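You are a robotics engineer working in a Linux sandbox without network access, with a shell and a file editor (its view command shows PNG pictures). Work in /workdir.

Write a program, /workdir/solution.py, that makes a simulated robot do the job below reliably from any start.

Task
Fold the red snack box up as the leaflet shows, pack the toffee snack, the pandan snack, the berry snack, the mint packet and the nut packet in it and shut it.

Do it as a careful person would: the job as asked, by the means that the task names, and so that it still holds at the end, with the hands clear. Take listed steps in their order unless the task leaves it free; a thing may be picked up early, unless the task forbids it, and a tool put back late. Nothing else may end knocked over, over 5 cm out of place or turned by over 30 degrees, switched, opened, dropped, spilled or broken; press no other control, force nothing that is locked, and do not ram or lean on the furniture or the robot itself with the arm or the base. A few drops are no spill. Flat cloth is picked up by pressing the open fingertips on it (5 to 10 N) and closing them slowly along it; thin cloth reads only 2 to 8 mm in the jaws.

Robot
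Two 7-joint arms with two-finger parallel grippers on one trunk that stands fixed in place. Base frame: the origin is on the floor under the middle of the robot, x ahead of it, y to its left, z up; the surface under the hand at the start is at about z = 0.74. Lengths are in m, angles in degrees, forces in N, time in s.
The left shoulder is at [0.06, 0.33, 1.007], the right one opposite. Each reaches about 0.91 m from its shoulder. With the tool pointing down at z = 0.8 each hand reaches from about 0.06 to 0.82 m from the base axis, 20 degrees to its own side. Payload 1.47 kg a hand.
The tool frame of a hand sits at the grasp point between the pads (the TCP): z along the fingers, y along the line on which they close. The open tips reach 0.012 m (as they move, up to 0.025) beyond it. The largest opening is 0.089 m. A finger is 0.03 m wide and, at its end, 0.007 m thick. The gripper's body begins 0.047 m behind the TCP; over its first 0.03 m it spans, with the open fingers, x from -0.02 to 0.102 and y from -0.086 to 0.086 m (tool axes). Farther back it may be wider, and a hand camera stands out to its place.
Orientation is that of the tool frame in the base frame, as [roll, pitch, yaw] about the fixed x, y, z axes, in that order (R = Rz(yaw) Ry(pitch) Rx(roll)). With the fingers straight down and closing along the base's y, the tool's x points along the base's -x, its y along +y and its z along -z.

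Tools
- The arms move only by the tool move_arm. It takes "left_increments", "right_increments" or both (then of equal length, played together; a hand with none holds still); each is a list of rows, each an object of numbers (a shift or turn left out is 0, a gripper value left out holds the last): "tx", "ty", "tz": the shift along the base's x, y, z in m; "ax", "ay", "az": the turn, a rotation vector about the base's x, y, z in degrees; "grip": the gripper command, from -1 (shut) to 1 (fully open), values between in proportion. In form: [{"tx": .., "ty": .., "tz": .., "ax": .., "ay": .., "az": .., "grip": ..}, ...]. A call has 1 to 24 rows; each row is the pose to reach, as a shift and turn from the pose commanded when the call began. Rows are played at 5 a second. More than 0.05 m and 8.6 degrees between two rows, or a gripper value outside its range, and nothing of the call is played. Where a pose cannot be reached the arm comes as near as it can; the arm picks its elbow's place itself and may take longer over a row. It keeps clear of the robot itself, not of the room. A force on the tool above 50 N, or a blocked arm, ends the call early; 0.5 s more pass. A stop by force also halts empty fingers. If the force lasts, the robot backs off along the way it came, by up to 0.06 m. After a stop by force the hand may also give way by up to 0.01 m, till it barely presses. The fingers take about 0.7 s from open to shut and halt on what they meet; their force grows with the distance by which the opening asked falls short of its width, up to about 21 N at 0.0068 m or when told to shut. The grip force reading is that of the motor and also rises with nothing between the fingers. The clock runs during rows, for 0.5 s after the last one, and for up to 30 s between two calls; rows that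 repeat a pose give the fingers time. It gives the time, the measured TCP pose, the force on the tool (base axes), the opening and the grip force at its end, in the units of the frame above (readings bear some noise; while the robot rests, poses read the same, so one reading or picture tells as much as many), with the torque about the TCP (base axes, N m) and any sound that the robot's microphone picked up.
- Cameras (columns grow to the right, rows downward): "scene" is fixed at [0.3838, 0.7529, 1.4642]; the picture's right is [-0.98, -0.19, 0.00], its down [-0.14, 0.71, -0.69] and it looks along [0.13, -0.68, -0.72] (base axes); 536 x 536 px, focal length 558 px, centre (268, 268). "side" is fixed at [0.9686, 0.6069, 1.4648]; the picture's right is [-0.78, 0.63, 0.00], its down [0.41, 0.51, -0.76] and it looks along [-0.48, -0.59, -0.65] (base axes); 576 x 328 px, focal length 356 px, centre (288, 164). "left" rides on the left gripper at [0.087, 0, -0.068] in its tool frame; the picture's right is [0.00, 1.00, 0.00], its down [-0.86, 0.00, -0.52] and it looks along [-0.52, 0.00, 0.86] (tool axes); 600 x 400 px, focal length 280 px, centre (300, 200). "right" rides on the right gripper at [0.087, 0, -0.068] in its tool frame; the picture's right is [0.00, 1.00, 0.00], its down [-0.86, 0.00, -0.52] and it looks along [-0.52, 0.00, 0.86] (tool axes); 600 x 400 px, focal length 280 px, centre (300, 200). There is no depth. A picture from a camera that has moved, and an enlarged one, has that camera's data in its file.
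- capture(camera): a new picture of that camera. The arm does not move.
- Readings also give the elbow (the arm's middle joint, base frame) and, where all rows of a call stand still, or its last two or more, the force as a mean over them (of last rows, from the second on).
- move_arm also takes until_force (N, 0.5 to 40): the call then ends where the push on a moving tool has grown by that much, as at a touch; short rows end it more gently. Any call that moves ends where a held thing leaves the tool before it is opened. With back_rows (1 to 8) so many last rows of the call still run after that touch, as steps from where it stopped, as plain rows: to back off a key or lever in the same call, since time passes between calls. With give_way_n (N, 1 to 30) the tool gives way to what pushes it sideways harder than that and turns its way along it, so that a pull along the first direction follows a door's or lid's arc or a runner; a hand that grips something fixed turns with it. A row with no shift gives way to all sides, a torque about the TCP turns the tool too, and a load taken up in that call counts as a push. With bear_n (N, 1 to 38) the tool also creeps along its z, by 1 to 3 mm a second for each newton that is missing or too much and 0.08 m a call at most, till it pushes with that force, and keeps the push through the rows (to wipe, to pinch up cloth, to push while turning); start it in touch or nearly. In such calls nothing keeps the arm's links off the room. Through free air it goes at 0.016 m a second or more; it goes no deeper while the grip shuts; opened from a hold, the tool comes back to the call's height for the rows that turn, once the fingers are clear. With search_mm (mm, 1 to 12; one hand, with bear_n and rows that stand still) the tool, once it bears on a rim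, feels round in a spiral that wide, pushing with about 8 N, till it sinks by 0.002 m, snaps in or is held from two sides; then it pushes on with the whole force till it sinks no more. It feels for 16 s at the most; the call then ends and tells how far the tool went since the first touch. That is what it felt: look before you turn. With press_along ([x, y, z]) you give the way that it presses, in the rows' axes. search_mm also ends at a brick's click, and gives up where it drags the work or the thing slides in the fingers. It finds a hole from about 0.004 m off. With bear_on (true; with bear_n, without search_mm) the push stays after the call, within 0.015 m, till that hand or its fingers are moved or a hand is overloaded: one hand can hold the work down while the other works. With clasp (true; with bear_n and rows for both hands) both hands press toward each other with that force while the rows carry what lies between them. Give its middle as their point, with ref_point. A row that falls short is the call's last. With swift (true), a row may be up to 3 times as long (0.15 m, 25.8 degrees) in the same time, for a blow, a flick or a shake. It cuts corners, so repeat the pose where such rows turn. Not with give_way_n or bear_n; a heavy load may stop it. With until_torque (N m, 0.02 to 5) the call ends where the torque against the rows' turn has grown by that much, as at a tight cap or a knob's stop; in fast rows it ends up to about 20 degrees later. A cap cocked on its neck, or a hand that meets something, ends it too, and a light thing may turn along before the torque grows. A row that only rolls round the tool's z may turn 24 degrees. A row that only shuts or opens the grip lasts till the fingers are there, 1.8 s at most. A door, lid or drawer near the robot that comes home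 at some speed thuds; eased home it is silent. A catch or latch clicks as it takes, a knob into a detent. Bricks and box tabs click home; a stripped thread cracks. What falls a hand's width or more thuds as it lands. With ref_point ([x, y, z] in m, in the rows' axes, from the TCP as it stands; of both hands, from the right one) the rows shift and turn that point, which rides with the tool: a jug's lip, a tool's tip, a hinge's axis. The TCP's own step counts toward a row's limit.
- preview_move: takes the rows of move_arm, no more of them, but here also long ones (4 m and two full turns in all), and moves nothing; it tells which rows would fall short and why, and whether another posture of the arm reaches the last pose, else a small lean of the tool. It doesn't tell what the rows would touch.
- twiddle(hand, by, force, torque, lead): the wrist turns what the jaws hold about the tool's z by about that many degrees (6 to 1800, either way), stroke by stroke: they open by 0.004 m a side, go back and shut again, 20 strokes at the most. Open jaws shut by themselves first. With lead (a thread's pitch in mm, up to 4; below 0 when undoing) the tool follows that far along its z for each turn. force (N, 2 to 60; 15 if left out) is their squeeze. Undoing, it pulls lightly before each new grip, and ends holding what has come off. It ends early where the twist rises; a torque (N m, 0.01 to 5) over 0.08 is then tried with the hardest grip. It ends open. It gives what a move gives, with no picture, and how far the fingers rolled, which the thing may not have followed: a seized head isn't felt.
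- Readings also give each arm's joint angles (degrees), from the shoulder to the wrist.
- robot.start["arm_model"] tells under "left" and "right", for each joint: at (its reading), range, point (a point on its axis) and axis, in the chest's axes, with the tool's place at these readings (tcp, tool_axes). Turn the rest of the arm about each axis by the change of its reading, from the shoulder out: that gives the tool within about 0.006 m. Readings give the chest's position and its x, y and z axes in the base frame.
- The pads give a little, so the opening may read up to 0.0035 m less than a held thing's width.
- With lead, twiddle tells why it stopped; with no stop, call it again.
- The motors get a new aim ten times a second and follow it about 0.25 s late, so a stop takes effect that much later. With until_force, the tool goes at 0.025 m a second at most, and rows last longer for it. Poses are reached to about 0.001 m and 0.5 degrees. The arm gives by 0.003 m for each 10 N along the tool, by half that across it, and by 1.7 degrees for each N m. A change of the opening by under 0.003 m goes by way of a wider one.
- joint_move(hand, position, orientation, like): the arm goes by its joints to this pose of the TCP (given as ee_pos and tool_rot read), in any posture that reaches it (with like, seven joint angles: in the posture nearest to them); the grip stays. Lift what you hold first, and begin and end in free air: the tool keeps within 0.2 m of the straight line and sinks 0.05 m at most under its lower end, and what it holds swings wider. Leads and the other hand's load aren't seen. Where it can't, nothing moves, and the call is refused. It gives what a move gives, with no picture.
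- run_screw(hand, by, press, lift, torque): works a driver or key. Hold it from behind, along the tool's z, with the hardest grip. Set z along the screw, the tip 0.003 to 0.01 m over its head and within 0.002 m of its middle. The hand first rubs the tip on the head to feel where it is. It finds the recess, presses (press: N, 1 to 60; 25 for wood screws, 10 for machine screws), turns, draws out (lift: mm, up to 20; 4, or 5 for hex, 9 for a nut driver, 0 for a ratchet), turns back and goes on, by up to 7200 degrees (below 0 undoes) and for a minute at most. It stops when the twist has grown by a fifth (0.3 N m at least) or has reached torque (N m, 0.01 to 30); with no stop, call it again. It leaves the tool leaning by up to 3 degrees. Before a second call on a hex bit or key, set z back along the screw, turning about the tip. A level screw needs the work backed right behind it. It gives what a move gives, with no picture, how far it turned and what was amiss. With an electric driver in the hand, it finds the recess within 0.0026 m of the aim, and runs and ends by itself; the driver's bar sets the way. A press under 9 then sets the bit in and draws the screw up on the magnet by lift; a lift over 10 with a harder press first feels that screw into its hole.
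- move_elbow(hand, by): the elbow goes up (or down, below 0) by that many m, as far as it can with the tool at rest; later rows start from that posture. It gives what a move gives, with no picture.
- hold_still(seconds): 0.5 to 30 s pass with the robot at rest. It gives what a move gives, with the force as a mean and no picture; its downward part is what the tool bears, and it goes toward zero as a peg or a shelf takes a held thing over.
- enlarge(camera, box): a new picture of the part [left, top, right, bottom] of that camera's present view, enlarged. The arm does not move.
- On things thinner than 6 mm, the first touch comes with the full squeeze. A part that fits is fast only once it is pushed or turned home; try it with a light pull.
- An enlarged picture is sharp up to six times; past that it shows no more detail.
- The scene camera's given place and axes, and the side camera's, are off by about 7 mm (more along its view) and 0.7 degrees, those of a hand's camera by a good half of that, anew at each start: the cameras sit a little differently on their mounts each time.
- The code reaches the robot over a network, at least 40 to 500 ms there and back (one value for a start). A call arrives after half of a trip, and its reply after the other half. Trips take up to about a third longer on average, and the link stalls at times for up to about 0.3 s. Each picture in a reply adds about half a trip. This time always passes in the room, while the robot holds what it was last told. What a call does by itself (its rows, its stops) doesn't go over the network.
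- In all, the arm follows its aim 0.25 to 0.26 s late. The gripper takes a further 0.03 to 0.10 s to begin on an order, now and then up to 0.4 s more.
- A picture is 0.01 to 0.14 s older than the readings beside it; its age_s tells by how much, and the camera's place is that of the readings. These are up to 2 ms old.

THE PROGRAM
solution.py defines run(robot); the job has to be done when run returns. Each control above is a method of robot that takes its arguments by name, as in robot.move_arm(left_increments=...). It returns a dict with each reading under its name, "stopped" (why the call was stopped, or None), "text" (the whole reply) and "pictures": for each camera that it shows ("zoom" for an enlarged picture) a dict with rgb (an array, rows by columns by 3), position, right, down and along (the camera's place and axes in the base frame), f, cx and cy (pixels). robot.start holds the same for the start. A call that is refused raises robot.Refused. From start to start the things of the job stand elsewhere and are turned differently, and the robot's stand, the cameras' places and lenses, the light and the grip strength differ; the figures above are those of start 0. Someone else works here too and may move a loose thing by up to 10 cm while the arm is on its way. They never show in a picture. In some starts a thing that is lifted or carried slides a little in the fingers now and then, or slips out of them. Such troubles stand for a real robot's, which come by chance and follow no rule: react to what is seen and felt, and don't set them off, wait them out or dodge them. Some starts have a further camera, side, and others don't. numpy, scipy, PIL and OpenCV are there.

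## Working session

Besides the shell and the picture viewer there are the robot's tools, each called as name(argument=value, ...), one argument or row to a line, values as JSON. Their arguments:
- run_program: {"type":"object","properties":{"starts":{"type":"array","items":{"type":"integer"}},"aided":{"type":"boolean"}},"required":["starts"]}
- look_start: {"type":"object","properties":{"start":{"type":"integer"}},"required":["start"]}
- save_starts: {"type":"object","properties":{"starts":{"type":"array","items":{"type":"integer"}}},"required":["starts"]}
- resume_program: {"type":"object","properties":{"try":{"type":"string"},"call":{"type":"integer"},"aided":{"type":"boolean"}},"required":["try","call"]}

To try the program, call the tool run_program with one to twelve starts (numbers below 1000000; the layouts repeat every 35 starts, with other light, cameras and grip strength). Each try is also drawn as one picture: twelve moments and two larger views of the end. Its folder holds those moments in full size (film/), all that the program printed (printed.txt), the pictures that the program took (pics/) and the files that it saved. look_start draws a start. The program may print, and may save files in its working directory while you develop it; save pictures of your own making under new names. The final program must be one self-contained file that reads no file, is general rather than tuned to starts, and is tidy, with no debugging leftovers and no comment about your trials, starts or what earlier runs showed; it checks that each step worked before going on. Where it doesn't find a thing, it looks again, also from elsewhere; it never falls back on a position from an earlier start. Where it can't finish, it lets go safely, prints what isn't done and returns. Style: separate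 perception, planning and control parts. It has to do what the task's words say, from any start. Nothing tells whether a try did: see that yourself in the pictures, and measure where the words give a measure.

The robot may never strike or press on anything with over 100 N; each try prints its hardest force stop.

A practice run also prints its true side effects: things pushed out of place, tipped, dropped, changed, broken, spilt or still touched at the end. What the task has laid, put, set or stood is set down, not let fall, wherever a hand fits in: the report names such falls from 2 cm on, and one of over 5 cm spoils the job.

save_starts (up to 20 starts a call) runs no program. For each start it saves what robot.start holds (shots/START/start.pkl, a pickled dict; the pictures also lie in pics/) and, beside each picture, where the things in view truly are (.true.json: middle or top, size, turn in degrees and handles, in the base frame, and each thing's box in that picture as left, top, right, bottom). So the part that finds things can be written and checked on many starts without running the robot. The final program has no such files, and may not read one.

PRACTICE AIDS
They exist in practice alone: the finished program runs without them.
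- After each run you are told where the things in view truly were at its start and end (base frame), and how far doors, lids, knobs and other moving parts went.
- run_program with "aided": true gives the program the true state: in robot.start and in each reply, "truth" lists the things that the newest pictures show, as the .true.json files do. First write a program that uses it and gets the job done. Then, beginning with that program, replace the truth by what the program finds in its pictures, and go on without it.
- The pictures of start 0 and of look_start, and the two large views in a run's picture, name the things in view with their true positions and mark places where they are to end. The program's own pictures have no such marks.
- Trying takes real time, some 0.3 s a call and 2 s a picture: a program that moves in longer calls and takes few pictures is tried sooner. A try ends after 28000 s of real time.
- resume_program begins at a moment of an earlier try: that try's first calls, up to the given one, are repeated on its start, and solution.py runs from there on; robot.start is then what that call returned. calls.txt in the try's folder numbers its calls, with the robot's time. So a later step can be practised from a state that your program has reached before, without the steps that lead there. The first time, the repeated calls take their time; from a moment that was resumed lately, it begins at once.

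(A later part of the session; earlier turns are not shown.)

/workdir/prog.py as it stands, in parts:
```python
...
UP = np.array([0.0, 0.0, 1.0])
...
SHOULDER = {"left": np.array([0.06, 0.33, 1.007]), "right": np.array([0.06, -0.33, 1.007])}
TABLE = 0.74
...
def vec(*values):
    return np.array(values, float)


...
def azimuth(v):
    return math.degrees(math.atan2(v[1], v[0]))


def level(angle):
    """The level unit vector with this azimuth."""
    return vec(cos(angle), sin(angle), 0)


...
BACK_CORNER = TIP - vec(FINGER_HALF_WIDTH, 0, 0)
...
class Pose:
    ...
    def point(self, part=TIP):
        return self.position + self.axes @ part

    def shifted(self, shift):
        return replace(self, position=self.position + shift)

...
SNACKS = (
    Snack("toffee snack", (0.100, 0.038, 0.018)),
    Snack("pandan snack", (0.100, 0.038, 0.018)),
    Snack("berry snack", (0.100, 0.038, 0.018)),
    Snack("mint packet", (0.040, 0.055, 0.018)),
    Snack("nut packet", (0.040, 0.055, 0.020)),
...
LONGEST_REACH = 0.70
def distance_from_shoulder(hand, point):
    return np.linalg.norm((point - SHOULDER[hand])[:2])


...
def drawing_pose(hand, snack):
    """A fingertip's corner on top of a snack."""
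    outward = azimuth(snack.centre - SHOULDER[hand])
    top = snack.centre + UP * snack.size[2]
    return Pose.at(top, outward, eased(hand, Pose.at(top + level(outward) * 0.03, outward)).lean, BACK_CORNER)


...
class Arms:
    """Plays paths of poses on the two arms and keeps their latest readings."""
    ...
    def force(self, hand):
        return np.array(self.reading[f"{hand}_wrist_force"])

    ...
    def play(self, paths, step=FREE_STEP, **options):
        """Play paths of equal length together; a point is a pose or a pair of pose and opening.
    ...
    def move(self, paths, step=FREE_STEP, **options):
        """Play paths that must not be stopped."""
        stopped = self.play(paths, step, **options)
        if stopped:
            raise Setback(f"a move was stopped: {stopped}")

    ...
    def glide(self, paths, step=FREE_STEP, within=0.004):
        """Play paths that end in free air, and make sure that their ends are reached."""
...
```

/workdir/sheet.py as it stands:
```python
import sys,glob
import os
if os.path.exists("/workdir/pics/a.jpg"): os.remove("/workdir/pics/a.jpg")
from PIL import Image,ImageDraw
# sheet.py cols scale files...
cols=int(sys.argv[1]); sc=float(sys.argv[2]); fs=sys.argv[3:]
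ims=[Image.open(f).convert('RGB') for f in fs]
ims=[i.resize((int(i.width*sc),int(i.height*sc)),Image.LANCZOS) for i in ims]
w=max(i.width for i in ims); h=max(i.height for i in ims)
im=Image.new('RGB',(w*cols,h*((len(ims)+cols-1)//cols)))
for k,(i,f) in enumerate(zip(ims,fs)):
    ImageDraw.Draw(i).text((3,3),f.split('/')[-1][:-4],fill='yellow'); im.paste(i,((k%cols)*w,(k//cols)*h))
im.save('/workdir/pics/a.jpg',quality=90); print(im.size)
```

View /workdir/runs/068_start231/film.png

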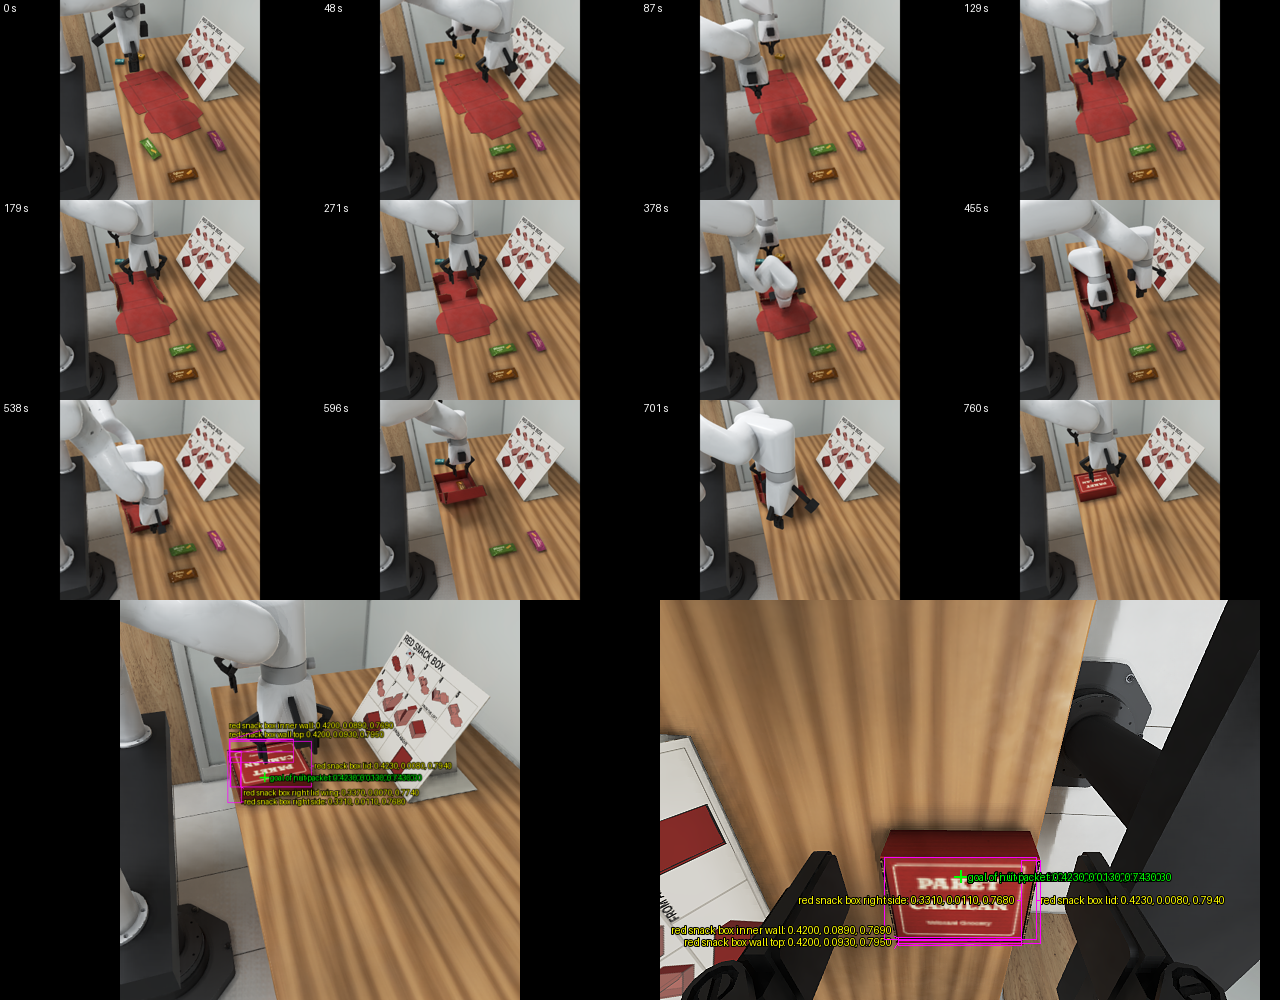

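```bash
cd /workdir && for d in runs/068_*; do echo $d $(ls $d/pics/*.png | tail -12 | xargs -n1 basename | sed 's/.png//'); done; head -5 runs/068_start299/calls.txt | cut -c1-300
```

```text
runs/068_start210 394_left 395_scene 397_left 400_left 407_left 408_scene 414_left 415_right 416_scene 448_left 449_right 450_scene
runs/068_start222 498_left 506_left 507_scene 511_left 512_right 513_scene 541_left 542_right 543_scene 551_left 552_right 553_scene
runs/068_start226 429_left 436_left 437_scene 441_left 442_right 443_scene 471_left 472_right 473_scene 483_left 484_right 485_scene
runs/068_start231 393_left 394_scene 396_left 399_left 407_left 408_scene 414_left 415_right 416_scene 446_left 447_right 448_scene
runs/068_start249 423_left 430_left 431_scene 437_left 438_right 439_scene 467_left 468_right 469_scene 479_left 480_right 481_scene
runs/068_start259 415_left 416_scene 419_left 422_left 430_left 431_scene 437_left 438_right 439_scene 468_left 469_right 470_scene
runs/068_start265 430_left 438_left 439_scene 443_left 444_right 445_scene 473_left 474_right 475_scene 483_left 484_right 485_scene
runs/068_start287 425_left 432_left 433_scene 437_left 438_right 439_scene 467_left 468_right 469_scene 477_left 478_right 479_scene
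runs/068_start299 438_left 446_left 447_scene 453_left 454_right 455_scene 484_left 485_right 486_scene 494_left 495_right 496_scene
runs/068_start313 382_left 390_left 391_scene 399_left 400_right 401_scene 430_left 431_right 432_scene 442_left 443_right 444_scene
1 1.8 s move_elbow
2 2.6 s move_arm
3 8.0 s move_arm
4 11.1 s move_arm
5 11.9 s move_arm
```

```bash
cd /workdir && python sheet.py 4 0.62 runs/068_start210/pics/407_left.png runs/068_start222/pics/506_left.png runs/068_start226/pics/436_left.png runs/068_start231/pics/407_left.png runs/068_start249/pics/430_left.png runs/068_start259/pics/430_left.png runs/068_start265/pics/438_left.png runs/068_start287/pics/432_left.png runs/068_start299/pics/446_left.png runs/068_start313/pics/390_left.png && cp pics/a.jpg pics/packed.jpg && python sheet.py 5 0.6 runs/068_start*/film/11_*.png && cp pics/a.jpg pics/ends.jpg
```

```text
(1488, 744)
(1920, 480)
```

View /workdir/pics/packed.jpg

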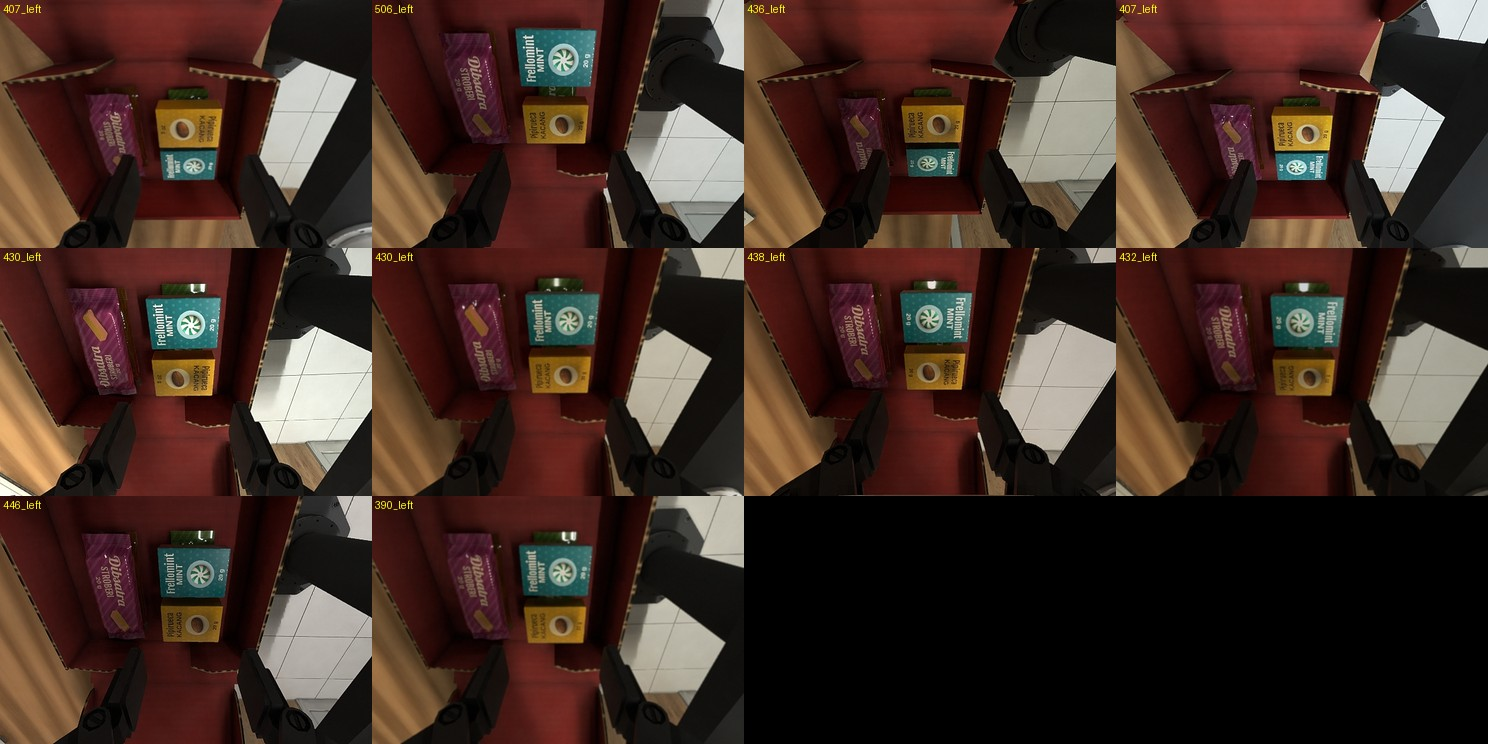

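View /workdir/pics/ends.jpg

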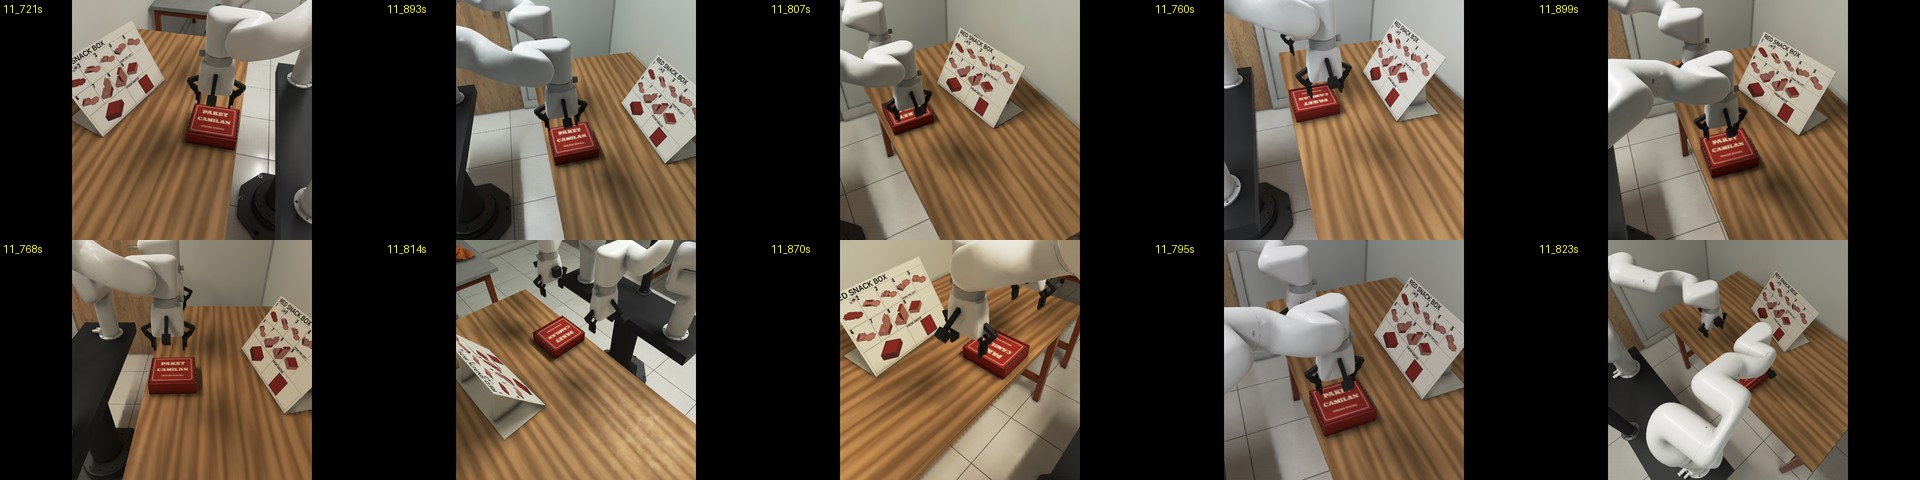

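```bash
cd /workdir && grep -n "class Carrier" -A135 solution.py; ls runs/068_start222/pics/*.png | xargs -n1 basename | sed 's/.png//' | tr '\n' ' '; echo; ls runs/068_start299/pics/*.png | xargs -n1 basename | sed 's/.png//' | tr '\n' ' '
```

```text
1549:class Carrier:
1550-    """Takes snacks and sets them down."""
1551-
1552-    def __init__(self, bench):
1553-        self.bench, self.arms, self.eyes = bench, bench.arms, bench.eyes
1554-        self.hand = None
1555-        self.held = None  # the snack in the hand, at the place where it was taken
1556-
1557-    def pick(self, name):
1558-        """Take a snack with the nearer hand; one that lies awkwardly is first drawn to a better place."""
1559-        bench, misses = self.bench, 0
1560-        for _ in range(10):
1561-            snack = bench.snacks[name]
1562-            hand = self.hand = nearer_hand(snack)
1563-            bench.park(other(hand))
1564-            self._hover(grasping_pose(hand, snack), jaw_opening(bench.box, snack))
1565-            self.eyes.look(hand)
1566-            seen = bench.locate_snack(snack)
1567-            if not seen:
1568-                bench.seek_snack(name)
1569-            elif np.linalg.norm(seen.centre - snack.centre) > 0.015:
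1570-                continue
1571-            elif misses > 1 or not can_grasp(bench.box, hand, seen):
1572-                self._draw(seen)
1573-                misses = 0
1574-            elif self._grasp(seen):
1575-                return
1576-            else:
1577-                misses += 1
1578-        raise Setback(f"the {name} cannot be grasped")
1579-
1580-    def _hover(self, pose, opening):
1581-        box, start, end = self.bench.box, self.arms.aim[self.hand].point(), pose.point()
1582-        above = pose.shifted(UP * 0.06).raised_to(passing_height(box, end, end))
1583-        self.arms.travel({self.hand: above}, passing_height(box, start, end), opening)
1584-
1585-    def _touch(self, pose):
1586-        """Go down to a pose, or as far as the first touch."""
1587-        stopped = self.arms.play({self.hand: [pose]}, 0.005, until_force=7)
1588-        if stopped and "changed by as much" not in stopped:
1589-            raise Setback(f"a move was stopped: {stopped}")
1590-
1591-    def _rise(self, opening=None):
1592-        aim = self.arms.aim[self.hand]
1593-        self.arms.move({self.hand: [(aim, opening)] * 2 + [aim.raised_to(TABLE + CLEAR)]})
1594-
1595-    def _grasp(self, snack):
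1596-        """Put the fingers round a snack and, if it is seen between them, shut them. Tell whether it is held."""
1597-        arms, hand, width = self.arms, self.hand, snack.size[1]
1598-        grasp, opening = grasping_pose(hand, snack), jaw_opening(self.bench.box, snack)
1599-        arms.glide({hand: [(grasp.shifted(UP * 0.055), opening)]}, within=0.003)
1600-        self._touch(grasp)
1601-        self.eyes.look(hand)
1602-        seen = self.bench.locate_snack(snack)
1603-        if seen and lies_at(seen, snack):
1604-            arms.stay(hand, 1, opening=width - 0.012)
1605-            if abs(arms.opening(hand) - width) < 0.007:
1606-                self.held, arms.carrying = snack, True
1607-                return True
1608-        self._rise(opening)
1609-        return False
1610-
1611-    def _draw(self, snack):
1612-        """Draw a snack along with a fingertip on its top."""
1613-        arms, hand, bench = self.arms, self.hand, self.bench
1614-        pose, way = drawing_pose(hand, snack), drawing_way(bench.box, hand, snack, bench.edge)
1615-        self._hover(pose.shifted(-UP * 0.015), 0.0)
1616-        self._touch(pose.shifted(-UP * 0.012))
1617-        arms.move({hand: [arms.aim[hand].shifted(way - UP * 0.001)]}, 0.006)
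1618-        self._rise()
1619-        bench.snacks[snack.name] = bench.at_rest(replace(snack, centre=snack.centre + way))
1620-
1621-    def put(self, place):
1622-        """Carry the held snack to a place, lower it till it touches, and let go."""
1623-        arms, hand, bench = self.arms, self.hand, self.bench
1624-        pose = grasping_pose(hand, place)
1625-        path = carrying_path(bench.box, hand, arms.aim[hand], pose)
1626-        arms.glide({hand: [*path, pose.raised_to(TABLE + min(LOW + 0.015, path[-1].point()[2] - TABLE))]}, within=0.003)
1627-        self._touch(pose.shifted(-UP * (place.centre[2] - TABLE + 0.004)))
1628-        if not self._still_held():
1629-            raise Setback(f"the {place.name} has slipped from the fingers")
1630-        if arms.aim[hand].position[2] > pose.position[2] + 0.012 and place is not self.held:
1631-            raise Setback(f"something is in the way of the {place.name}")
1632-        self.held, arms.carrying = None, False
1633-        bench.snacks[place.name] = place
1634-        arms.move({hand: [(arms.aim[hand].shifted(UP * 0.002), None)]})
1635-        arms.stay(hand, 1, opening=place.size[1] + 0.01)
1636-        self._rise()
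1637-
1638-    def _still_held(self):
1639-        return self.arms.opening(self.hand) > self.held.size[1] - 0.009
1640-
1641-    def give_up(self):
1642-        """Put a held snack back where it was taken; one that has slipped out counts as lost."""
1643-        if self.held and self._still_held():
1644-            self.put(self.held)
1645-        elif self.held:
1646-            del self.bench.snacks[self.held.name]
1647-            self.held, self.arms.carrying = None, False
1648-
1649-
1650-class Folder:
1651-    """The handgrips that move and fold the card."""
1652-
1653-    def __init__(self, bench):
1654-        self.bench, self.arms = bench, bench.arms
1655-
1656-    @property
1657-    def box(self):
1658-        return self.bench.box
1659-
1660-    def _take_up(self, goals, openings=None):
1661-        self.arms.regroup(goals, clearing_height(self.box), {**dict.fromkeys(HANDS, 0.0), **(openings or {})})
1662-
1663-    def _hold(self, holder, pose, force, ready, opening=0.0):
1664-        """Press the card down with one hand, and measure its place with the other waiting at a pose."""
1665-        self._take_up({holder: pose.shifted(UP * 0.003), other(holder): ready}, {holder: opening})
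1666-        self.arms.press(holder, force)
1667-        self.bench.glance(other(holder))
1668-
1669-    def drag(self, goal):
1670-        """Draw the card by one stroke of the fingertips towards a goal."""
1671-        arms = self.arms
1672-        strokes = dragging_strokes(self.box, goal)
1673-        self._take_up({**inspecting_poses(self.box), **{hand: path[0] for hand, path in strokes.items()}})
1674-        arms.play({hand: path[1:] for hand, path in strokes.items()}, 0.007)
1675-        arms.move({hand: [arms.aim[hand].shifted(UP * 0.06)] for hand in strokes}, 0.02)
1676-        for hand in strokes:
1677-            arms.sync(hand)
1678-
1679-    # -- sides, wings and flap --
1680-
1681-    def bend(self, bend, extra):
1682-        """Raise a short panel and bend it past the upright, since the card springs back."""
1683-        arms = self.arms
1684-        hand = self.box.lid_hand if bend.by_lid_hand else self.box.front_hand
000_left 000_right 000_scene 000_side 007_left 008_right 009_scene 013_left 014_right 015_scene 019_right 022_right 031_right 035_left 036_right 037_scene 047_left 048_right 049_scene 060_left 061_scene 080_left 081_right 082_scene 088_right 089_scene 110_left 111_right 112_scene 119_right 120_scene 138_left 139_right 140_scene 145_left 146_scene 163_left 164_right 165_scene 170_right 171_scene 236_left 237_right 238_scene 246_right 247_scene 260_left 261_right 262_scene 268_right 269_scene 284_left 285_right 286_scene 291_left 292_scene 310_left 311_right 312_scene 317_left 318_scene 337_left 338_right 339_scene 349_left 350_right 351_scene 354_right 357_right 364_right 365_scene 367_right 373_right 375_right 382_right 384_right 390_right 392_right 399_right 401_right 407_right 412_left 413_right 414_scene 417_right 423_right 425_right 431_right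 433_right 440_right 443_right 449_right 451_right 454_right 463_right 464_scene 466_right 470_right 477_right 478_scene 481_left 484_left 492_left 493_scene 495_left 498_left 506_left 507_scene 511_left 512_right 513_scene 541_left 542_right 543_scene 551_left 552_right 553_scene 
000_left 000_right 000_scene 000_side 007_left 008_right 009_scene 013_left 014_right 015_scene 019_right 021_right 025_right 033_right 036_right 039_right 048_right 052_left 053_right 054_scene 064_left 065_right 066_scene 074_left 075_scene 090_left 091_right 092_scene 098_right 099_scene 120_left 121_right 122_scene 127_right 128_scene 145_left 146_right 147_scene 152_left 153_scene 170_left 171_right 172_scene 177_right 178_scene 243_left 244_right 245_scene 250_right 251_scene 264_left 265_right 266_scene 272_right 273_scene 288_left 289_right 290_scene 295_left 296_scene 317_left 318_right 319_scene 324_left 325_scene 343_left 344_right 345_scene 353_left 354_right 355_scene 358_right 361_right 368_right 369_scene 371_right 374_right 381_right 382_scene 384_right 390_right 393_right 398_left 399_right 400_scene 403_left 404_right 405_scene 408_right 411_right 418_right 419_scene 422_left 425_left 432_left 433_scene 435_left 438_left 446_left 447_scene 453_left 454_right 455_scene 484_left 485_right 486_scene 494_left 495_right 496_scene 
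```

```bash
cd /workdir && cd runs/068_start222/pics && python /workdir/sheet.py 5 0.5 367_right.png 373_right.png 375_right.png 382_right.png 384_right.png 390_right.png 392_right.png 399_right.png 401_right.png 407_right.png 417_right.png 423_right.png 425_right.png 431_right.png 433_right.png 440_right.png 443_right.png 449_right.png 451_right.png 454_right.png; cd /workdir; cp pics/a.jpg pics/s222.jpg; grep -n -E "^(def (can_grasp|drawing_pose|drawing_way|grasping_pose|lies_at|overreach|jaw_opening|nearer_hand)|GRASP_REACH)" -A14 solution.py | head -130; cd runs/068_start299/pics;  python /workdir/sheet.py 4 0.5 384_right.png 390_right.png 393_right.png 399_right.png 400_scene.png 404_right.png 408_right.png 411_right.png
```

```text
(1500, 800)
773:def overreach(hand, pose, reach=LONGEST_REACH):
774-    """The level way by which a pose's wrist is too far from the shoulder."""
775-    offset = pose.wrist - SHOULDER[hand]
776-    excess = distance_from_shoulder(hand, pose.wrist) - math.sqrt(reach ** 2 - offset[2] ** 2)
777-    return level(azimuth(offset)) * max(0.0, excess)
778-
779-
780-def eased(hand, pose):
781-    """The pose, leant about the fingertips if its wrist would be too far from the shoulder."""
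782-    lean = pose.lean - np.degrees(overreach(hand, pose) / (WRIST_BEHIND_TCP + TIP[2]))
783-    return Pose.at(pose.point(), pose.heading, lean)
784-
785-
786-def working_place(box, edge, snacks):
787-    """Where both hands reach all creases: square to the table's edge, the near panels overhanging it.
--
1057:GRASP_REACH = LONGEST_REACH + 0.03
1058-
1059-
1060-def finger_room(snack):
1061-    return footprint(snack, (0.04, snack.size[1] + 0.05))
1062-
1063-
1064-def gap(first, second):
1065-    """The width of the widest straight lane between two convex outlines; below 0 if they overlap."""
1066-    first, second = first[:, :2], second[:, :2]
1067-    sides = np.vstack([np.roll(first, 1, 0) - first, np.roll(second, 1, 0) - second])
1068-    normals = sides[:, ::-1] * (1, -1) / np.linalg.norm(sides, axis=1, keepdims=True)
1069-    a, b = first @ normals.T, second @ normals.T
1070-    return np.maximum(a.min(0) - b.max(0), b.min(0) - a.max(0)).max()
1071-
--
1084:def nearer_hand(snack):
1085-    return "left" if snack.centre[1] > 0 else "right"
1086-
1087-
1088-def spare_places(hand, snack, areas, others, edge):
1089-    """Places aside for a snack, the nearest first, with room round it for the fingers."""
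1090-    places = [replace(snack, centre=vec(x, y * SIDE[hand], TABLE), yaw=yaw)
1091-              for x in np.arange(edge + 0.04, 0.8, 0.02) for y in np.arange(0.1, 0.7, 0.02) for yaw in (0, 90)]
1092-    for place in sorted(places, key=lambda place: np.linalg.norm(place.centre - snack.centre)):
1093-        outline = footprint(place)
1094-        if (0.28 < distance_from_shoulder(hand, place.centre) < LONGEST_REACH
1095-                and outline[:, 0].min() > edge + 0.015
1096-                and all(gap(outline, area) > 0.015 for area in areas)
1097-                and all(min(gap(outline, footprint(each)) - 0.015, gap(outline, finger_room(each)),
1098-                            gap(finger_room(place), footprint(each))) > 0.005 for each in others)):
--
1120:def lies_at(snack, place):
1121-    return np.linalg.norm((snack.centre - place.centre)[:2]) < 0.012 and abs(wrap(snack.yaw - place.yaw, 180)) < 15
1122-
1123-
1124-def is_stowed(box, snack):
1125-    """Whether a snack lies in the tray, under the lid and clear of the wings and the flap."""
1126-    corners = np.array([box.coordinates(corner) for corner in footprint(snack)])
1127-    return bool(np.all(np.abs(corners - (0, 5, 0)) < (82, 72, 50 - snack.size[2] / MM)))
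1128-
1129-
1130-def packing_place(box, snack, others):
1131-    """A snack's own place in the tray or, if too much lies there, the lowest of the other places."""
1132-    x, y = PACKING[[each.name for each in SNACKS].index(snack.name)]
1133-    own, *rest = (resting(replace(snack, centre=box.place(*spot), yaw=box.yaw + 90), box, others)
1134-                  for spot in ((x, y), (-x, y), (0, y), (x, 20 - y), (-x, 20 - y)))
--
1138:def grasping_pose(hand, snack):
1139-    """The fingertips on both sides of a snack, just above what it lies on."""
1140-    outward = azimuth(snack.centre - SHOULDER[hand])
1141-    pose = eased(hand, Pose.at(snack.centre, outward + wrap(snack.yaw - outward, 180)))
1142-    tip = vec(0, 0, tip_length(snack.size[1]))
1143-    tilt = 0.03 * sin(np.linalg.norm(pose.lean))
1144-    return Pose.at(snack.centre + UP * (0.004 + tilt), pose.heading, pose.lean, tip)
1145-
1146-
1147:def jaw_opening(box, snack):
1148-    return snack.size[1] + (0.014 if in_tray(box, snack.centre) else 0.022)
1149-
1150-
1151:def can_grasp(box, hand, snack):
1152-    """Whether a snack is within reach, and the open hand round it would keep clear of the box."""
1153-    grasp, opening = grasping_pose(hand, snack), jaw_opening(box, snack)
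1154-    x, y, z = ((MODEL.whole_rim(box) - grasp.position) @ grasp.axes).T
1155-    behind = tip_length(opening) - z
1156-    spread = np.interp(behind, [0.041, 0.058], [opening / 2 + 0.013, 0.052 + 0.38 * opening])
1157-    at_fingers = (behind > 0.002) & (np.abs(x) < FINGER_HALF_WIDTH + 0.003) & (np.abs(y) < spread)
1158-    at_body = (z < -0.047) & (np.abs(x - 0.025) < 0.085) & (np.abs(y) < 0.055)
1159-    return distance_from_shoulder(hand, snack.centre) < GRASP_REACH and not (at_fingers | at_body).any()
1160-
1161-
1162:def drawing_way(box, hand, snack, edge):
1163-    """The way to draw a snack that cannot be grasped: to the tray's middle, within reach, or away from the box."""
1164-    excess = distance_from_shoulder(hand, snack.centre) - LONGEST_REACH
1165-    if in_tray(box, snack.centre):
1166-        way = level(azimuth(box.centre - snack.centre)) * 0.025
1167-    elif excess > 0:
1168-        way = level(azimuth(SHOULDER[hand] - snack.centre)) * (excess + 0.02)
1169-    else:
1170-        way = level(azimuth(snack.centre - box.place(0, np.clip(box.coordinates(snack.centre)[1], -40, 200)))) * 0.04
1171-    return vec(max(way[0], edge + 0.02 - snack.centre[0]), way[1], 0)
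1172-
1173-
1174:def drawing_pose(hand, snack):
1175-    """A fingertip's corner on top of a snack."""
1176-    outward = azimuth(snack.centre - SHOULDER[hand])
1177-    top = snack.centre + UP * snack.size[2]
1178-    return Pose.at(top, outward, eased(hand, Pose.at(top + level(outward) * 0.03, outward)).lean, BACK_CORNER)
1179-
1180-
1181-def carrying_path(box, hand, start, end):
1182-    """From above one grasp to above another: as low as the box allows, and round the lid rather than over it."""
1183-    corners = [start.point(), end.point()]
1184-    if passing_height(box, *corners) > TABLE + CLEAR + 0.02:
1185-        beside = (Pose.at(box.place(215, np.clip(box.coordinates(corner)[1], 40, 370)), 0) for corner in corners)
1186-        corners[1:1] = [pose.point() - overreach(hand, pose, GRASP_REACH) for pose in beside]
1187-    points = [corners[0]] + [first + (second - first) * share for first, second in zip(corners, corners[1:])
1188-                             for share in steps(0, 1, 0.04 / max(0.04, np.linalg.norm(second - first)))]
(1200, 536)
```

View /workdir/pics/s222.jpg

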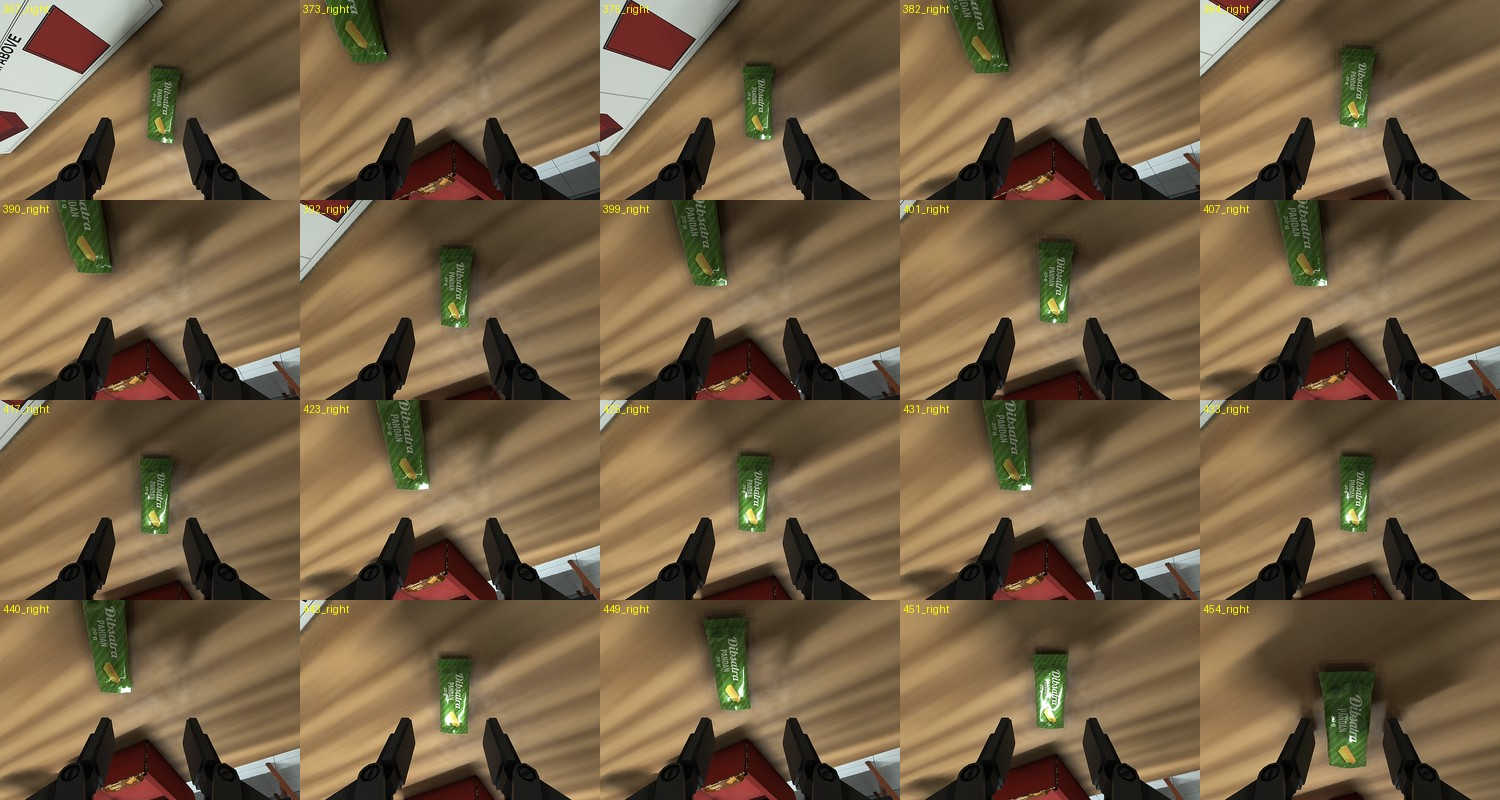

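View /workdir/pics/a.jpg

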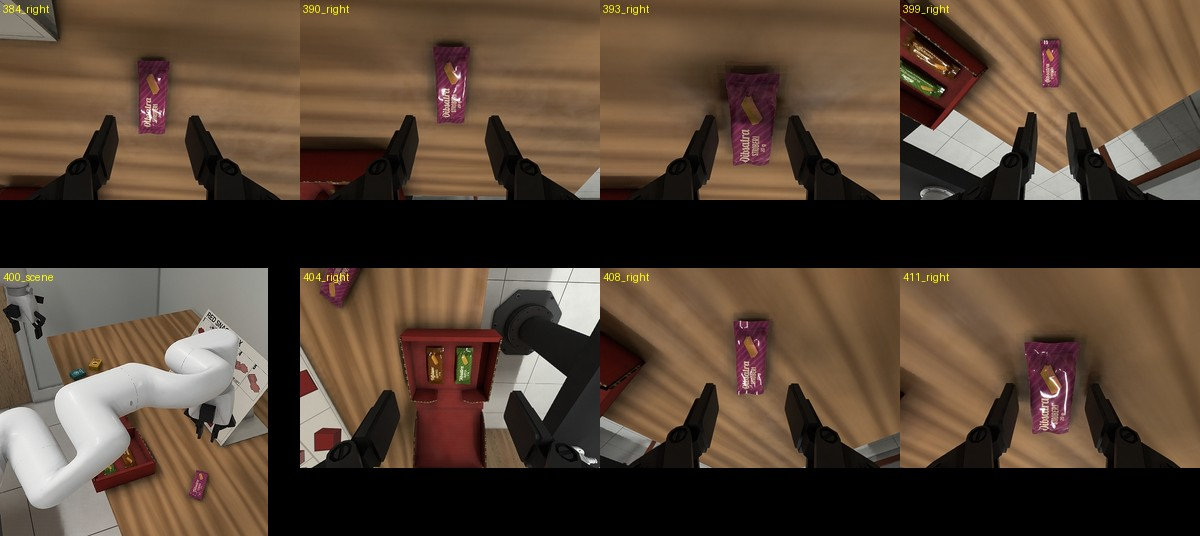

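```bash
cd /workdir && cp solution.py old/solution_068.py && sed -n '/^class Arms/,/^class Bench/p' solution.py | head -235; sed -n 364,374p runs/068_start222/calls.txt
```

```text
class Arms:
    """Plays paths of poses on the two arms and keeps their latest readings."""

    def __init__(self, robot):
        self.robot = robot
        self.reading = robot.start
        self.aim = {}
        self.pressing = {}
        self.carrying = False
        self.clicks = 0
        for hand in HANDS:
            self.sync(hand)

    def pose(self, hand):
        return Pose.from_reading(self.reading[f"{hand}_ee_pos"], self.reading[f"{hand}_tool_rot"])

    def force(self, hand):
        return np.array(self.reading[f"{hand}_wrist_force"])

    def opening(self, hand):
        return self.reading[f"{hand}_grip_width"]

    def compliance(self, hand, way):
        """How far a hand stands off its aim along a way, for each newton that pushes it so."""
        return (self.pose(hand).position - self.aim[hand].position) @ way / (self.force(hand) @ way)

    def sync(self, hand):
        """Take the measured pose as the aim, counting the heading as the wrist has wound it."""
        pose = self.pose(hand)
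        wound = azimuth(pose.wrist - SHOULDER[hand]) + SIDE[hand] * self.reading[f"{hand}_joint angles"][6]
        self.aim[hand] = replace(pose, heading=wound + wrap(pose.heading - wound))

    def play(self, paths, step=FREE_STEP, **options):
        """Play paths of equal length together; a point is a pose or a pair of pose and opening.

        Gives the reason for an early stop, or None.
        """
        rows = self._interpolate(paths, step)
        for _ in range(30):
            if not any(rows.values()):
                return None
            batch = {hand: path[:ROWS_PER_CALL] for hand, path in rows.items()}
            increments = {f"{hand}_increments": [self._row(self.aim[hand], *point) for point in path]
                          for hand, path in batch.items()}
            self._call(self.robot.move_arm, **increments, **options)
            stopped = self.reading["stopped"]
            short = re.search(r"out of reach.*?row (\d+)", self.reading["text"])
            if not stopped and not short:
                self.aim.update({hand: path[-1][0] for hand, path in batch.items()})
                rows = {hand: path[ROWS_PER_CALL:] for hand, path in rows.items()}
                continue
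            for hand in HANDS:
                if hand in paths or stopped and hand in self.pressing:
                    self.sync(hand)
            if stopped:
                row = re.search(r"row (\d+)", stopped)
                if not row or not self._recover(stopped, paths):
                    return stopped
                played = int(row.group(1)) - 1
            else:
                played = int(short.group(1))
                if played >= len(next(iter(rows.values()))):
                    return "the end of the path is out of reach"
            rows = self._interpolate({hand: path[played:] for hand, path in rows.items()}, step)
        return "the path is stopped again and again"

    def _recover(self, stopped, moving):
        """Tell whether a move can go on after a stop, and put a pressing hand back that has given way."""
        # Fingers that come off the card are taken for a lost hold.
        if "held thing left" in stopped:
            return not self.carrying
        for hand, pose in self.pressing.items():
            if hand not in moving and f"({hand} hand)" in stopped and "other arm" not in stopped:
                self.pressing[hand] = pose.shifted(UP * 0.002)
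                return not self.play({hand: [self.pressing[hand]]}, 0.004)
        return False

    def move(self, paths, step=FREE_STEP, **options):
        """Play paths that must not be stopped."""
        stopped = self.play(paths, step, **options)
        if stopped:
            raise Setback(f"a move was stopped: {stopped}")

    def move_by_turns(self, hand, path, count):
        """Play a path a few poses at a time; in the pauses the arm catches up and the card settles."""
        for first in range(0, len(path), count):
            self.move({hand: path[first:first + count]})

    def glide(self, paths, step=FREE_STEP, within=0.004):
        """Play paths that end in free air, and make sure that their ends are reached."""
        self.move(paths, step)
        for _ in range(3):
            goals = {hand: self.aim[hand] for hand in paths if self._off_aim(hand, within)}
            if not goals or max(map(self._miss, goals)) > 0.03:
                break
            for hand in goals:
                self.sync(hand)
            self.move({hand: [goal] for hand, goal in goals.items()}, step)
        for hand in paths:
            if self._miss(hand) > within + 0.004:
                raise Setback(f"the {hand} hand does not reach its place")

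    def travel(self, goals, height, opening=None, within=0.004):
        """Go up to a height, across and down to the goals."""
        self.glide({hand: [eased(hand, self.aim[hand].raised_to(height)),
                           (eased(hand, goal.raised_to(height)), opening), goal]
                    for hand, goal in goals.items()}, within=within)

    def regroup(self, goals, height, openings):
        """Take both hands to new goals; they turn only while they are well apart."""
        self.raise_elbows()
        routes = routes_apart(self.aim, goals, height)
        self.glide({hand: [route[0], *((pose, openings.get(hand)) for pose in route[1:-1])]
                    for hand, route in routes.items()}, within=0.01)
        self.raise_elbows()
        self.glide({hand: route[-1:] for hand, route in routes.items()})

    def raise_elbows(self):
        """Bring elbows that have wandered sideways back up, where the arms keep clear of each other."""
        for hand in HANDS:
            sideways = level(azimuth(self.aim[hand].wrist - SHOULDER[hand]) + 90)
            offset = abs((self.reading[f"{hand}_elbow"] - SHOULDER[hand]) @ sideways)
            if offset > 0.06 and self.aim[hand].point()[2] > TABLE + 0.07:
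                aim = self.aim[hand]
                self._call(self.robot.move_elbow, hand=hand, by=0.3)
                self.sync(hand)
                self.glide({hand: [aim]})

    def stay(self, hand, rows, opening=None, **options):
        return self.play({hand: [(self.aim[hand], opening)] * rows}, **options)

    def wait(self, seconds):
        self._call(self.robot.hold_still, seconds=seconds)

    def press(self, hand, force):
        """Bear down on what lies just below the fingertips, by way of the arm's give."""
        # A pressing arm gives outwards, so the way leads a little towards the shoulder.
        way = 0.3 * level(azimuth(SHOULDER[hand] - self.aim[hand].position)) - UP
        depth = 0.5 * force / STIFFNESS
        self.move({hand: [self.aim[hand].shifted(way * (depth + 0.003))]}, 0.004)
        borne = self.force(hand)[2]
        if borne < 0.2 * force:
            raise Setback(f"the {hand} hand finds nothing to press on")
        self.move({hand: [self.aim[hand].shifted(way * depth * min(2.0, force / borne - 1))]}, 0.004)
        self.pressing[hand] = self.aim[hand]

    def unpress(self, hand, rise=0.03):
        """Take the push off and lift the hand."""
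        self.pressing.pop(hand, None)
        self.move({hand: [self.pose(hand), self.pose(hand).shifted(UP * rise)]}, 0.01)
        self.sync(hand)

    def withdraw(self, height):
        """Lift both hands straight off whatever they touch."""
        self.pressing.clear()
        for hand in HANDS:
            self.sync(hand)
        for rise, step in ((0.02, 0.005), (height - TABLE, 0.02)):
            goals = {hand: aim.raised_to(min(height, aim.point()[2] + rise)) for hand, aim in self.aim.items()}
            self.play({hand: [eased(hand, goal)] for hand, goal in goals.items()}, step)

    def _call(self, control, **arguments):
        try:
            self.reading = control(**arguments)
        except self.robot.Refused as refusal:
            raise Setback(f"a call was refused: {refusal}") from refusal
        self.clicks += str(self.reading.get("heard")).count("click")

    def _miss(self, hand):
        return np.linalg.norm(self.pose(hand).position - self.aim[hand].position)

    def _off_aim(self, hand, within):
        return self._miss(hand) > within or np.linalg.norm(self._turn(self.pose(hand), self.aim[hand])) > 1.0

    def _interpolate(self, paths, step):
        rows = {hand: [] for hand in paths}
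        last = {hand: self.aim[hand] for hand in paths}
        for points in zip(*paths.values()):
            legs, count = {}, 1
            for hand, point in zip(paths, points):
                pose, opening = point if isinstance(point, tuple) else (point, None)
                pose = self._unwound(hand, pose, last[hand])
                turn = abs(pose.heading - last[hand].heading) + np.linalg.norm(pose.lean - last[hand].lean)
                distance = np.linalg.norm(pose.position - last[hand].position)
                sinking = last[hand].position[2] - pose.position[2]
                count = max(count, math.ceil(max(distance / step, sinking / SINKING_STEP, turn / TURN_STEP) - 1e-6))
                legs[hand] = pose, opening
            for hand, (pose, opening) in legs.items():
                rows[hand] += [(last[hand].towards(pose, (i + 1) / count), opening) for i in range(count)]
                last[hand] = pose
        return rows

    @staticmethod
    def _unwound(hand, pose, before):
        """Count the heading so that the camera never swings past the shoulder, where the wrist's range ends."""
        if abs(wrap(pose.heading - before.heading)) < 1e-6:
            return replace(pose, heading=before.heading)
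        outward = azimuth(pose.wrist - SHOULDER[hand])
        return replace(pose, heading=outward + wrap(pose.heading - outward))

    @staticmethod
    def _turn(start, end):
        return Rotation.from_matrix(end.axes @ start.axes.T).as_rotvec(degrees=True)

    def _row(self, start, pose, opening):
        values = [*(pose.position - start.position), *self._turn(start, pose)]
        row = dict(zip(("tx", "ty", "tz", "ax", "ay", "az"), map(float, values)))
        if opening is not None:
            row["grip"] = float(np.clip(2 * opening / FULL_OPENING - 1, -1, 1))
        return row


# ----------------------------------------------------------------------------
# The job
# ----------------------------------------------------------------------------

ATTEMPTS = 4


class Bench:
364 647.5 s move_arm
365 650.5 s move_arm
366 653.6 s move_arm
367 655.1 s move_arm
368 657.5 s move_arm
369 657.5 s capture
370 659.0 s move_arm
371 660.9 s move_arm
372 664.8 s move_arm
373 666.3 s move_arm
374 666.4 s capture
```

```bash
cd /workdir && cat > solution.py <<'E'
import sys; sys.path.insert(0,'/workdir')
from prog import *
def run(robot):
    arms=Arms(robot); hand='right'
    def truth():
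        r=robot.capture(camera='right')
        t=[x for x in r['truth'] if 'pandan' in str(x.get('name',x))]
        return t
    def log(tag):
        p=arms.pose(hand); a=arms.aim[hand]
        print(tag,'corner',np.round(p.point(BACK_CORNER),4),'aim',np.round(a.point(BACK_CORNER),4),'lean',np.round(np.linalg.norm(p.lean),1),np.round(np.linalg.norm(a.lean),1),'F',arms.force(hand),arms.reading['stopped'],arms.reading['right_joint angles'][3])
    print(truth())
    snack=replace(SNACKS[1],centre=vec(0.874,-0.281,TABLE),yaw=142)
    pose=drawing_pose(hand,snack)
    excess=distance_from_shoulder(hand,snack.centre)-LONGEST_REACH
    way=level(azimuth(SHOULDER[hand]-snack.centre))*(excess+0.02); print('way',way,LONGEST_REACH)
    arms.glide({hand:[(pose.shifted(UP*0.045),0.0)]}); log('hover')
    arms.play({hand:[pose.shifted(-UP*0.012)]},0.005,until_force=7); log('touch')
    a=arms.aim[hand]
    for i in range(1,7):
        arms.move({hand:[a.shifted((way-UP*0.001)*i/6)]},0.006); log(i)
    arms.move({hand:[arms.aim[hand].shifted(UP*0.06)]})
    print(truth())
E
```

```text
(no output)
```

resume_program(
  try="068_start222",
  call=369,
  aided=true,
)

```text
start 222: the program ran to its end; ended at 672 s after 11 calls; force stops 1, the hardest at 50 N; side effects: none; picture: runs/069_start222/film.png
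truly, at the start (base frame, m): red snack box middle [0.658, -0.124, 0.741], turned 8.0 degrees; toffee snack middle [0.691, -0.422, 0.749], turned -176.0 degrees; red snack box inside top [0.658, -0.122, 0.743], turned 8.0 degrees; pandan snack middle [0.874, -0.281, 0.749], turned 142.0 degrees; berry snack middle [0.582, -0.4, 0.749], turned 60.0 degrees; mint packet middle [0.575, 0.357, 0.749], turned 13.0 degrees; nut packet middle [0.678, 0.355, 0.75], turned -14.0 degrees; red snack box left lid wing middle [0.524, 0.075, 0.741], turned to 0.0 degrees (shut 90.0, open 0.0); red snack box left back ear middle [0.527, -0.033, 0.741], turned to 0.0 degrees (shut 90.0, open 0.0); red snack box lid middle [0.631, 0.086, 0.741], turned to 0.0 degrees (shut 90.0, open 0.0); red snack box lid flap middle [0.618, 0.183, 0.741], turned to 0.0 degrees (shut 90.0, open 0.0); red snack box back wall middle [0.644, -0.016, 0.741], turned to -0.0 degrees (shut 90.0, open 0.0); red snack box left side middle [0.541, -0.139, 0.741], turned to 0.0 degrees (shut 90.0, open 0.0); red snack box left front ear middle [0.556, -0.246, 0.741], turned to -0.0 degrees (shut 90.0, open 0.0); red snack box right lid wing middle [0.737, 0.103, 0.741], turned to 0.0 degrees (shut 90.0, open 0.0); red snack box right back ear middle [0.761, -0.002, 0.741], turned to 0.0 degrees (shut 90.0, open 0.0)
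truly, at the end (base frame, m): red snack box middle [0.578, -0.165, 0.741], turned 1.0 degrees; toffee snack middle [0.614, -0.155, 0.752], turned -90.0 degrees; red snack box inside top [0.578, -0.163, 0.743], turned 1.0 degrees; pandan snack middle [0.754, -0.323, 0.749], turned 157.0 degrees; berry snack middle [0.621, -0.5, 0.749], turned 0.0 degrees; mint packet middle [0.575, 0.357, 0.749], turned 13.0 degrees; nut packet middle [0.678, 0.355, 0.75], turned -14.0 degrees; red snack box right front ear middle [0.641, -0.243, 0.769], turned to 89.6 degrees (shut 90.0, open 0.0); red snack box right side middle [0.67, -0.164, 0.768], turned to 88.8 degrees (shut 90.0, open 0.0); red snack box wall top middle [0.579, -0.244, 0.795], turned to 81.0 degrees (shut 90.0, open 0.0); red snack box front wall middle [0.579, -0.247, 0.768], turned to 89.5 degrees (shut 90.0, open 0.0); red snack box inner wall middle [0.579, -0.24, 0.769], turned to 98.1 degrees (shut 90.0, open 0.0); red snack box right back ear middle [0.639, -0.083, 0.769], turned to 84.3 degrees (shut 90.0, open 0.0); red snack box left front ear middle [0.516, -0.244, 0.769], turned to 89.6 degrees (shut 90.0, open 0.0); red snack box back wall middle [0.576, -0.062, 0.757], turned to 36.5 degrees (shut 90.0, open 0.0); red snack box left side middle [0.486, -0.166, 0.768], turned to 88.8 degrees (shut 90.0, open 0.0)
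truly, parts that move: red snack box left lid wing turns from 90 (shut) to 0 (open) degrees: 0 at the start, 0 to 159.1 on the way, 92 at the end; red snack box left back ear turns from 90 (shut) to 0 (open) degrees: 0 at the start, -25.1 to 146.4 on the way, 84.3 at the end; red snack box lid turns from 90 (shut) to 0 (open) degrees: 0 at the start, -0.1 to 0.1 on the way, 0 at the end; red snack box lid flap turns from 90 (shut) to 0 (open) degrees: 0 at the start, 0 to 131.5 on the way, 75.2 at the end; red snack box back wall turns from 90 (shut) to 0 (open) degrees: -0 at the start, -0.1 to 86.2 on the way, 36.5 at the end; red snack box left side turns from 90 (shut) to 0 (open) degrees: 0 at the start, 0 to 145.4 on the way, 88.8 at the end; red snack box left front ear turns from 90 (shut) to 0 (open) degrees: -0 at the start, -25.2 to 142.3 on the way, 89.6 at the end; red snack box right lid wing turns from 90 (shut) to 0 (open) degrees: 0 at the start, 0 to 164.2 on the way, 95.3 at the end
[{'name': 'pandan snack', 'centre': [0.815, -0.285, 0.749], 'size': [0.1, 0.038, 0.018], 'yaw': 148.0, 'tilt': 0, 'foot_top_z': [0.74, 0.758]}]
way [-0.13522869 -0.0081403   0.        ] 0.7
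hover corner [ 0.8726 -0.2791  0.8041] aim [ 0.874 -0.281  0.803] lean 30.8 30.8 F [ 0.3 -0.4 -0.1] None 55.2
touch corner [ 0.8742 -0.2799  0.7466] aim [ 0.874 -0.281  0.746] lean 30.9 30.8 F [-0.6  0.   0.1] None 52.6
1 corner [ 0.8521 -0.2818  0.7452] aim [ 0.8515 -0.2824  0.7458] lean 30.9 30.8 F [-0.7  0.4 -0.3] None 65.1
2 corner [ 0.8284 -0.283   0.7462] aim [ 0.8289 -0.2837  0.7457] lean 30.9 30.8 F [ 0.9  0.1 -0.1] None 75.7
3 corner [ 0.8075 -0.2849  0.7468] aim [ 0.8064 -0.2851  0.7455] lean 30.8 30.8 F [ 1.  -0.4 -0.2] None 83.4
4 corner [ 0.7851 -0.2871  0.7454] aim [ 0.7838 -0.2864  0.7453] lean 30.8 30.8 F [ 0.2 -0.6 -0.2] None 90.8
5 corner [ 0.7632 -0.2875  0.7458] aim [ 0.7613 -0.2878  0.7452] lean 30.8 30.8 F [-0.8  0.8 -0.5] None 97.5
6 corner [ 0.7399 -0.289   0.7453] aim [ 0.7388 -0.2891  0.745 ] lean 30.8 30.8 F [0.5 0.1 0.1] None 104.0
[{'name': 'pandan snack', 'centre': [0.754, -0.323, 0.749], 'size': [0.1, 0.038, 0.018], 'yaw': 157.0, 'tilt': 0, 'foot_top_z': [0.74, 0.758]}]
```

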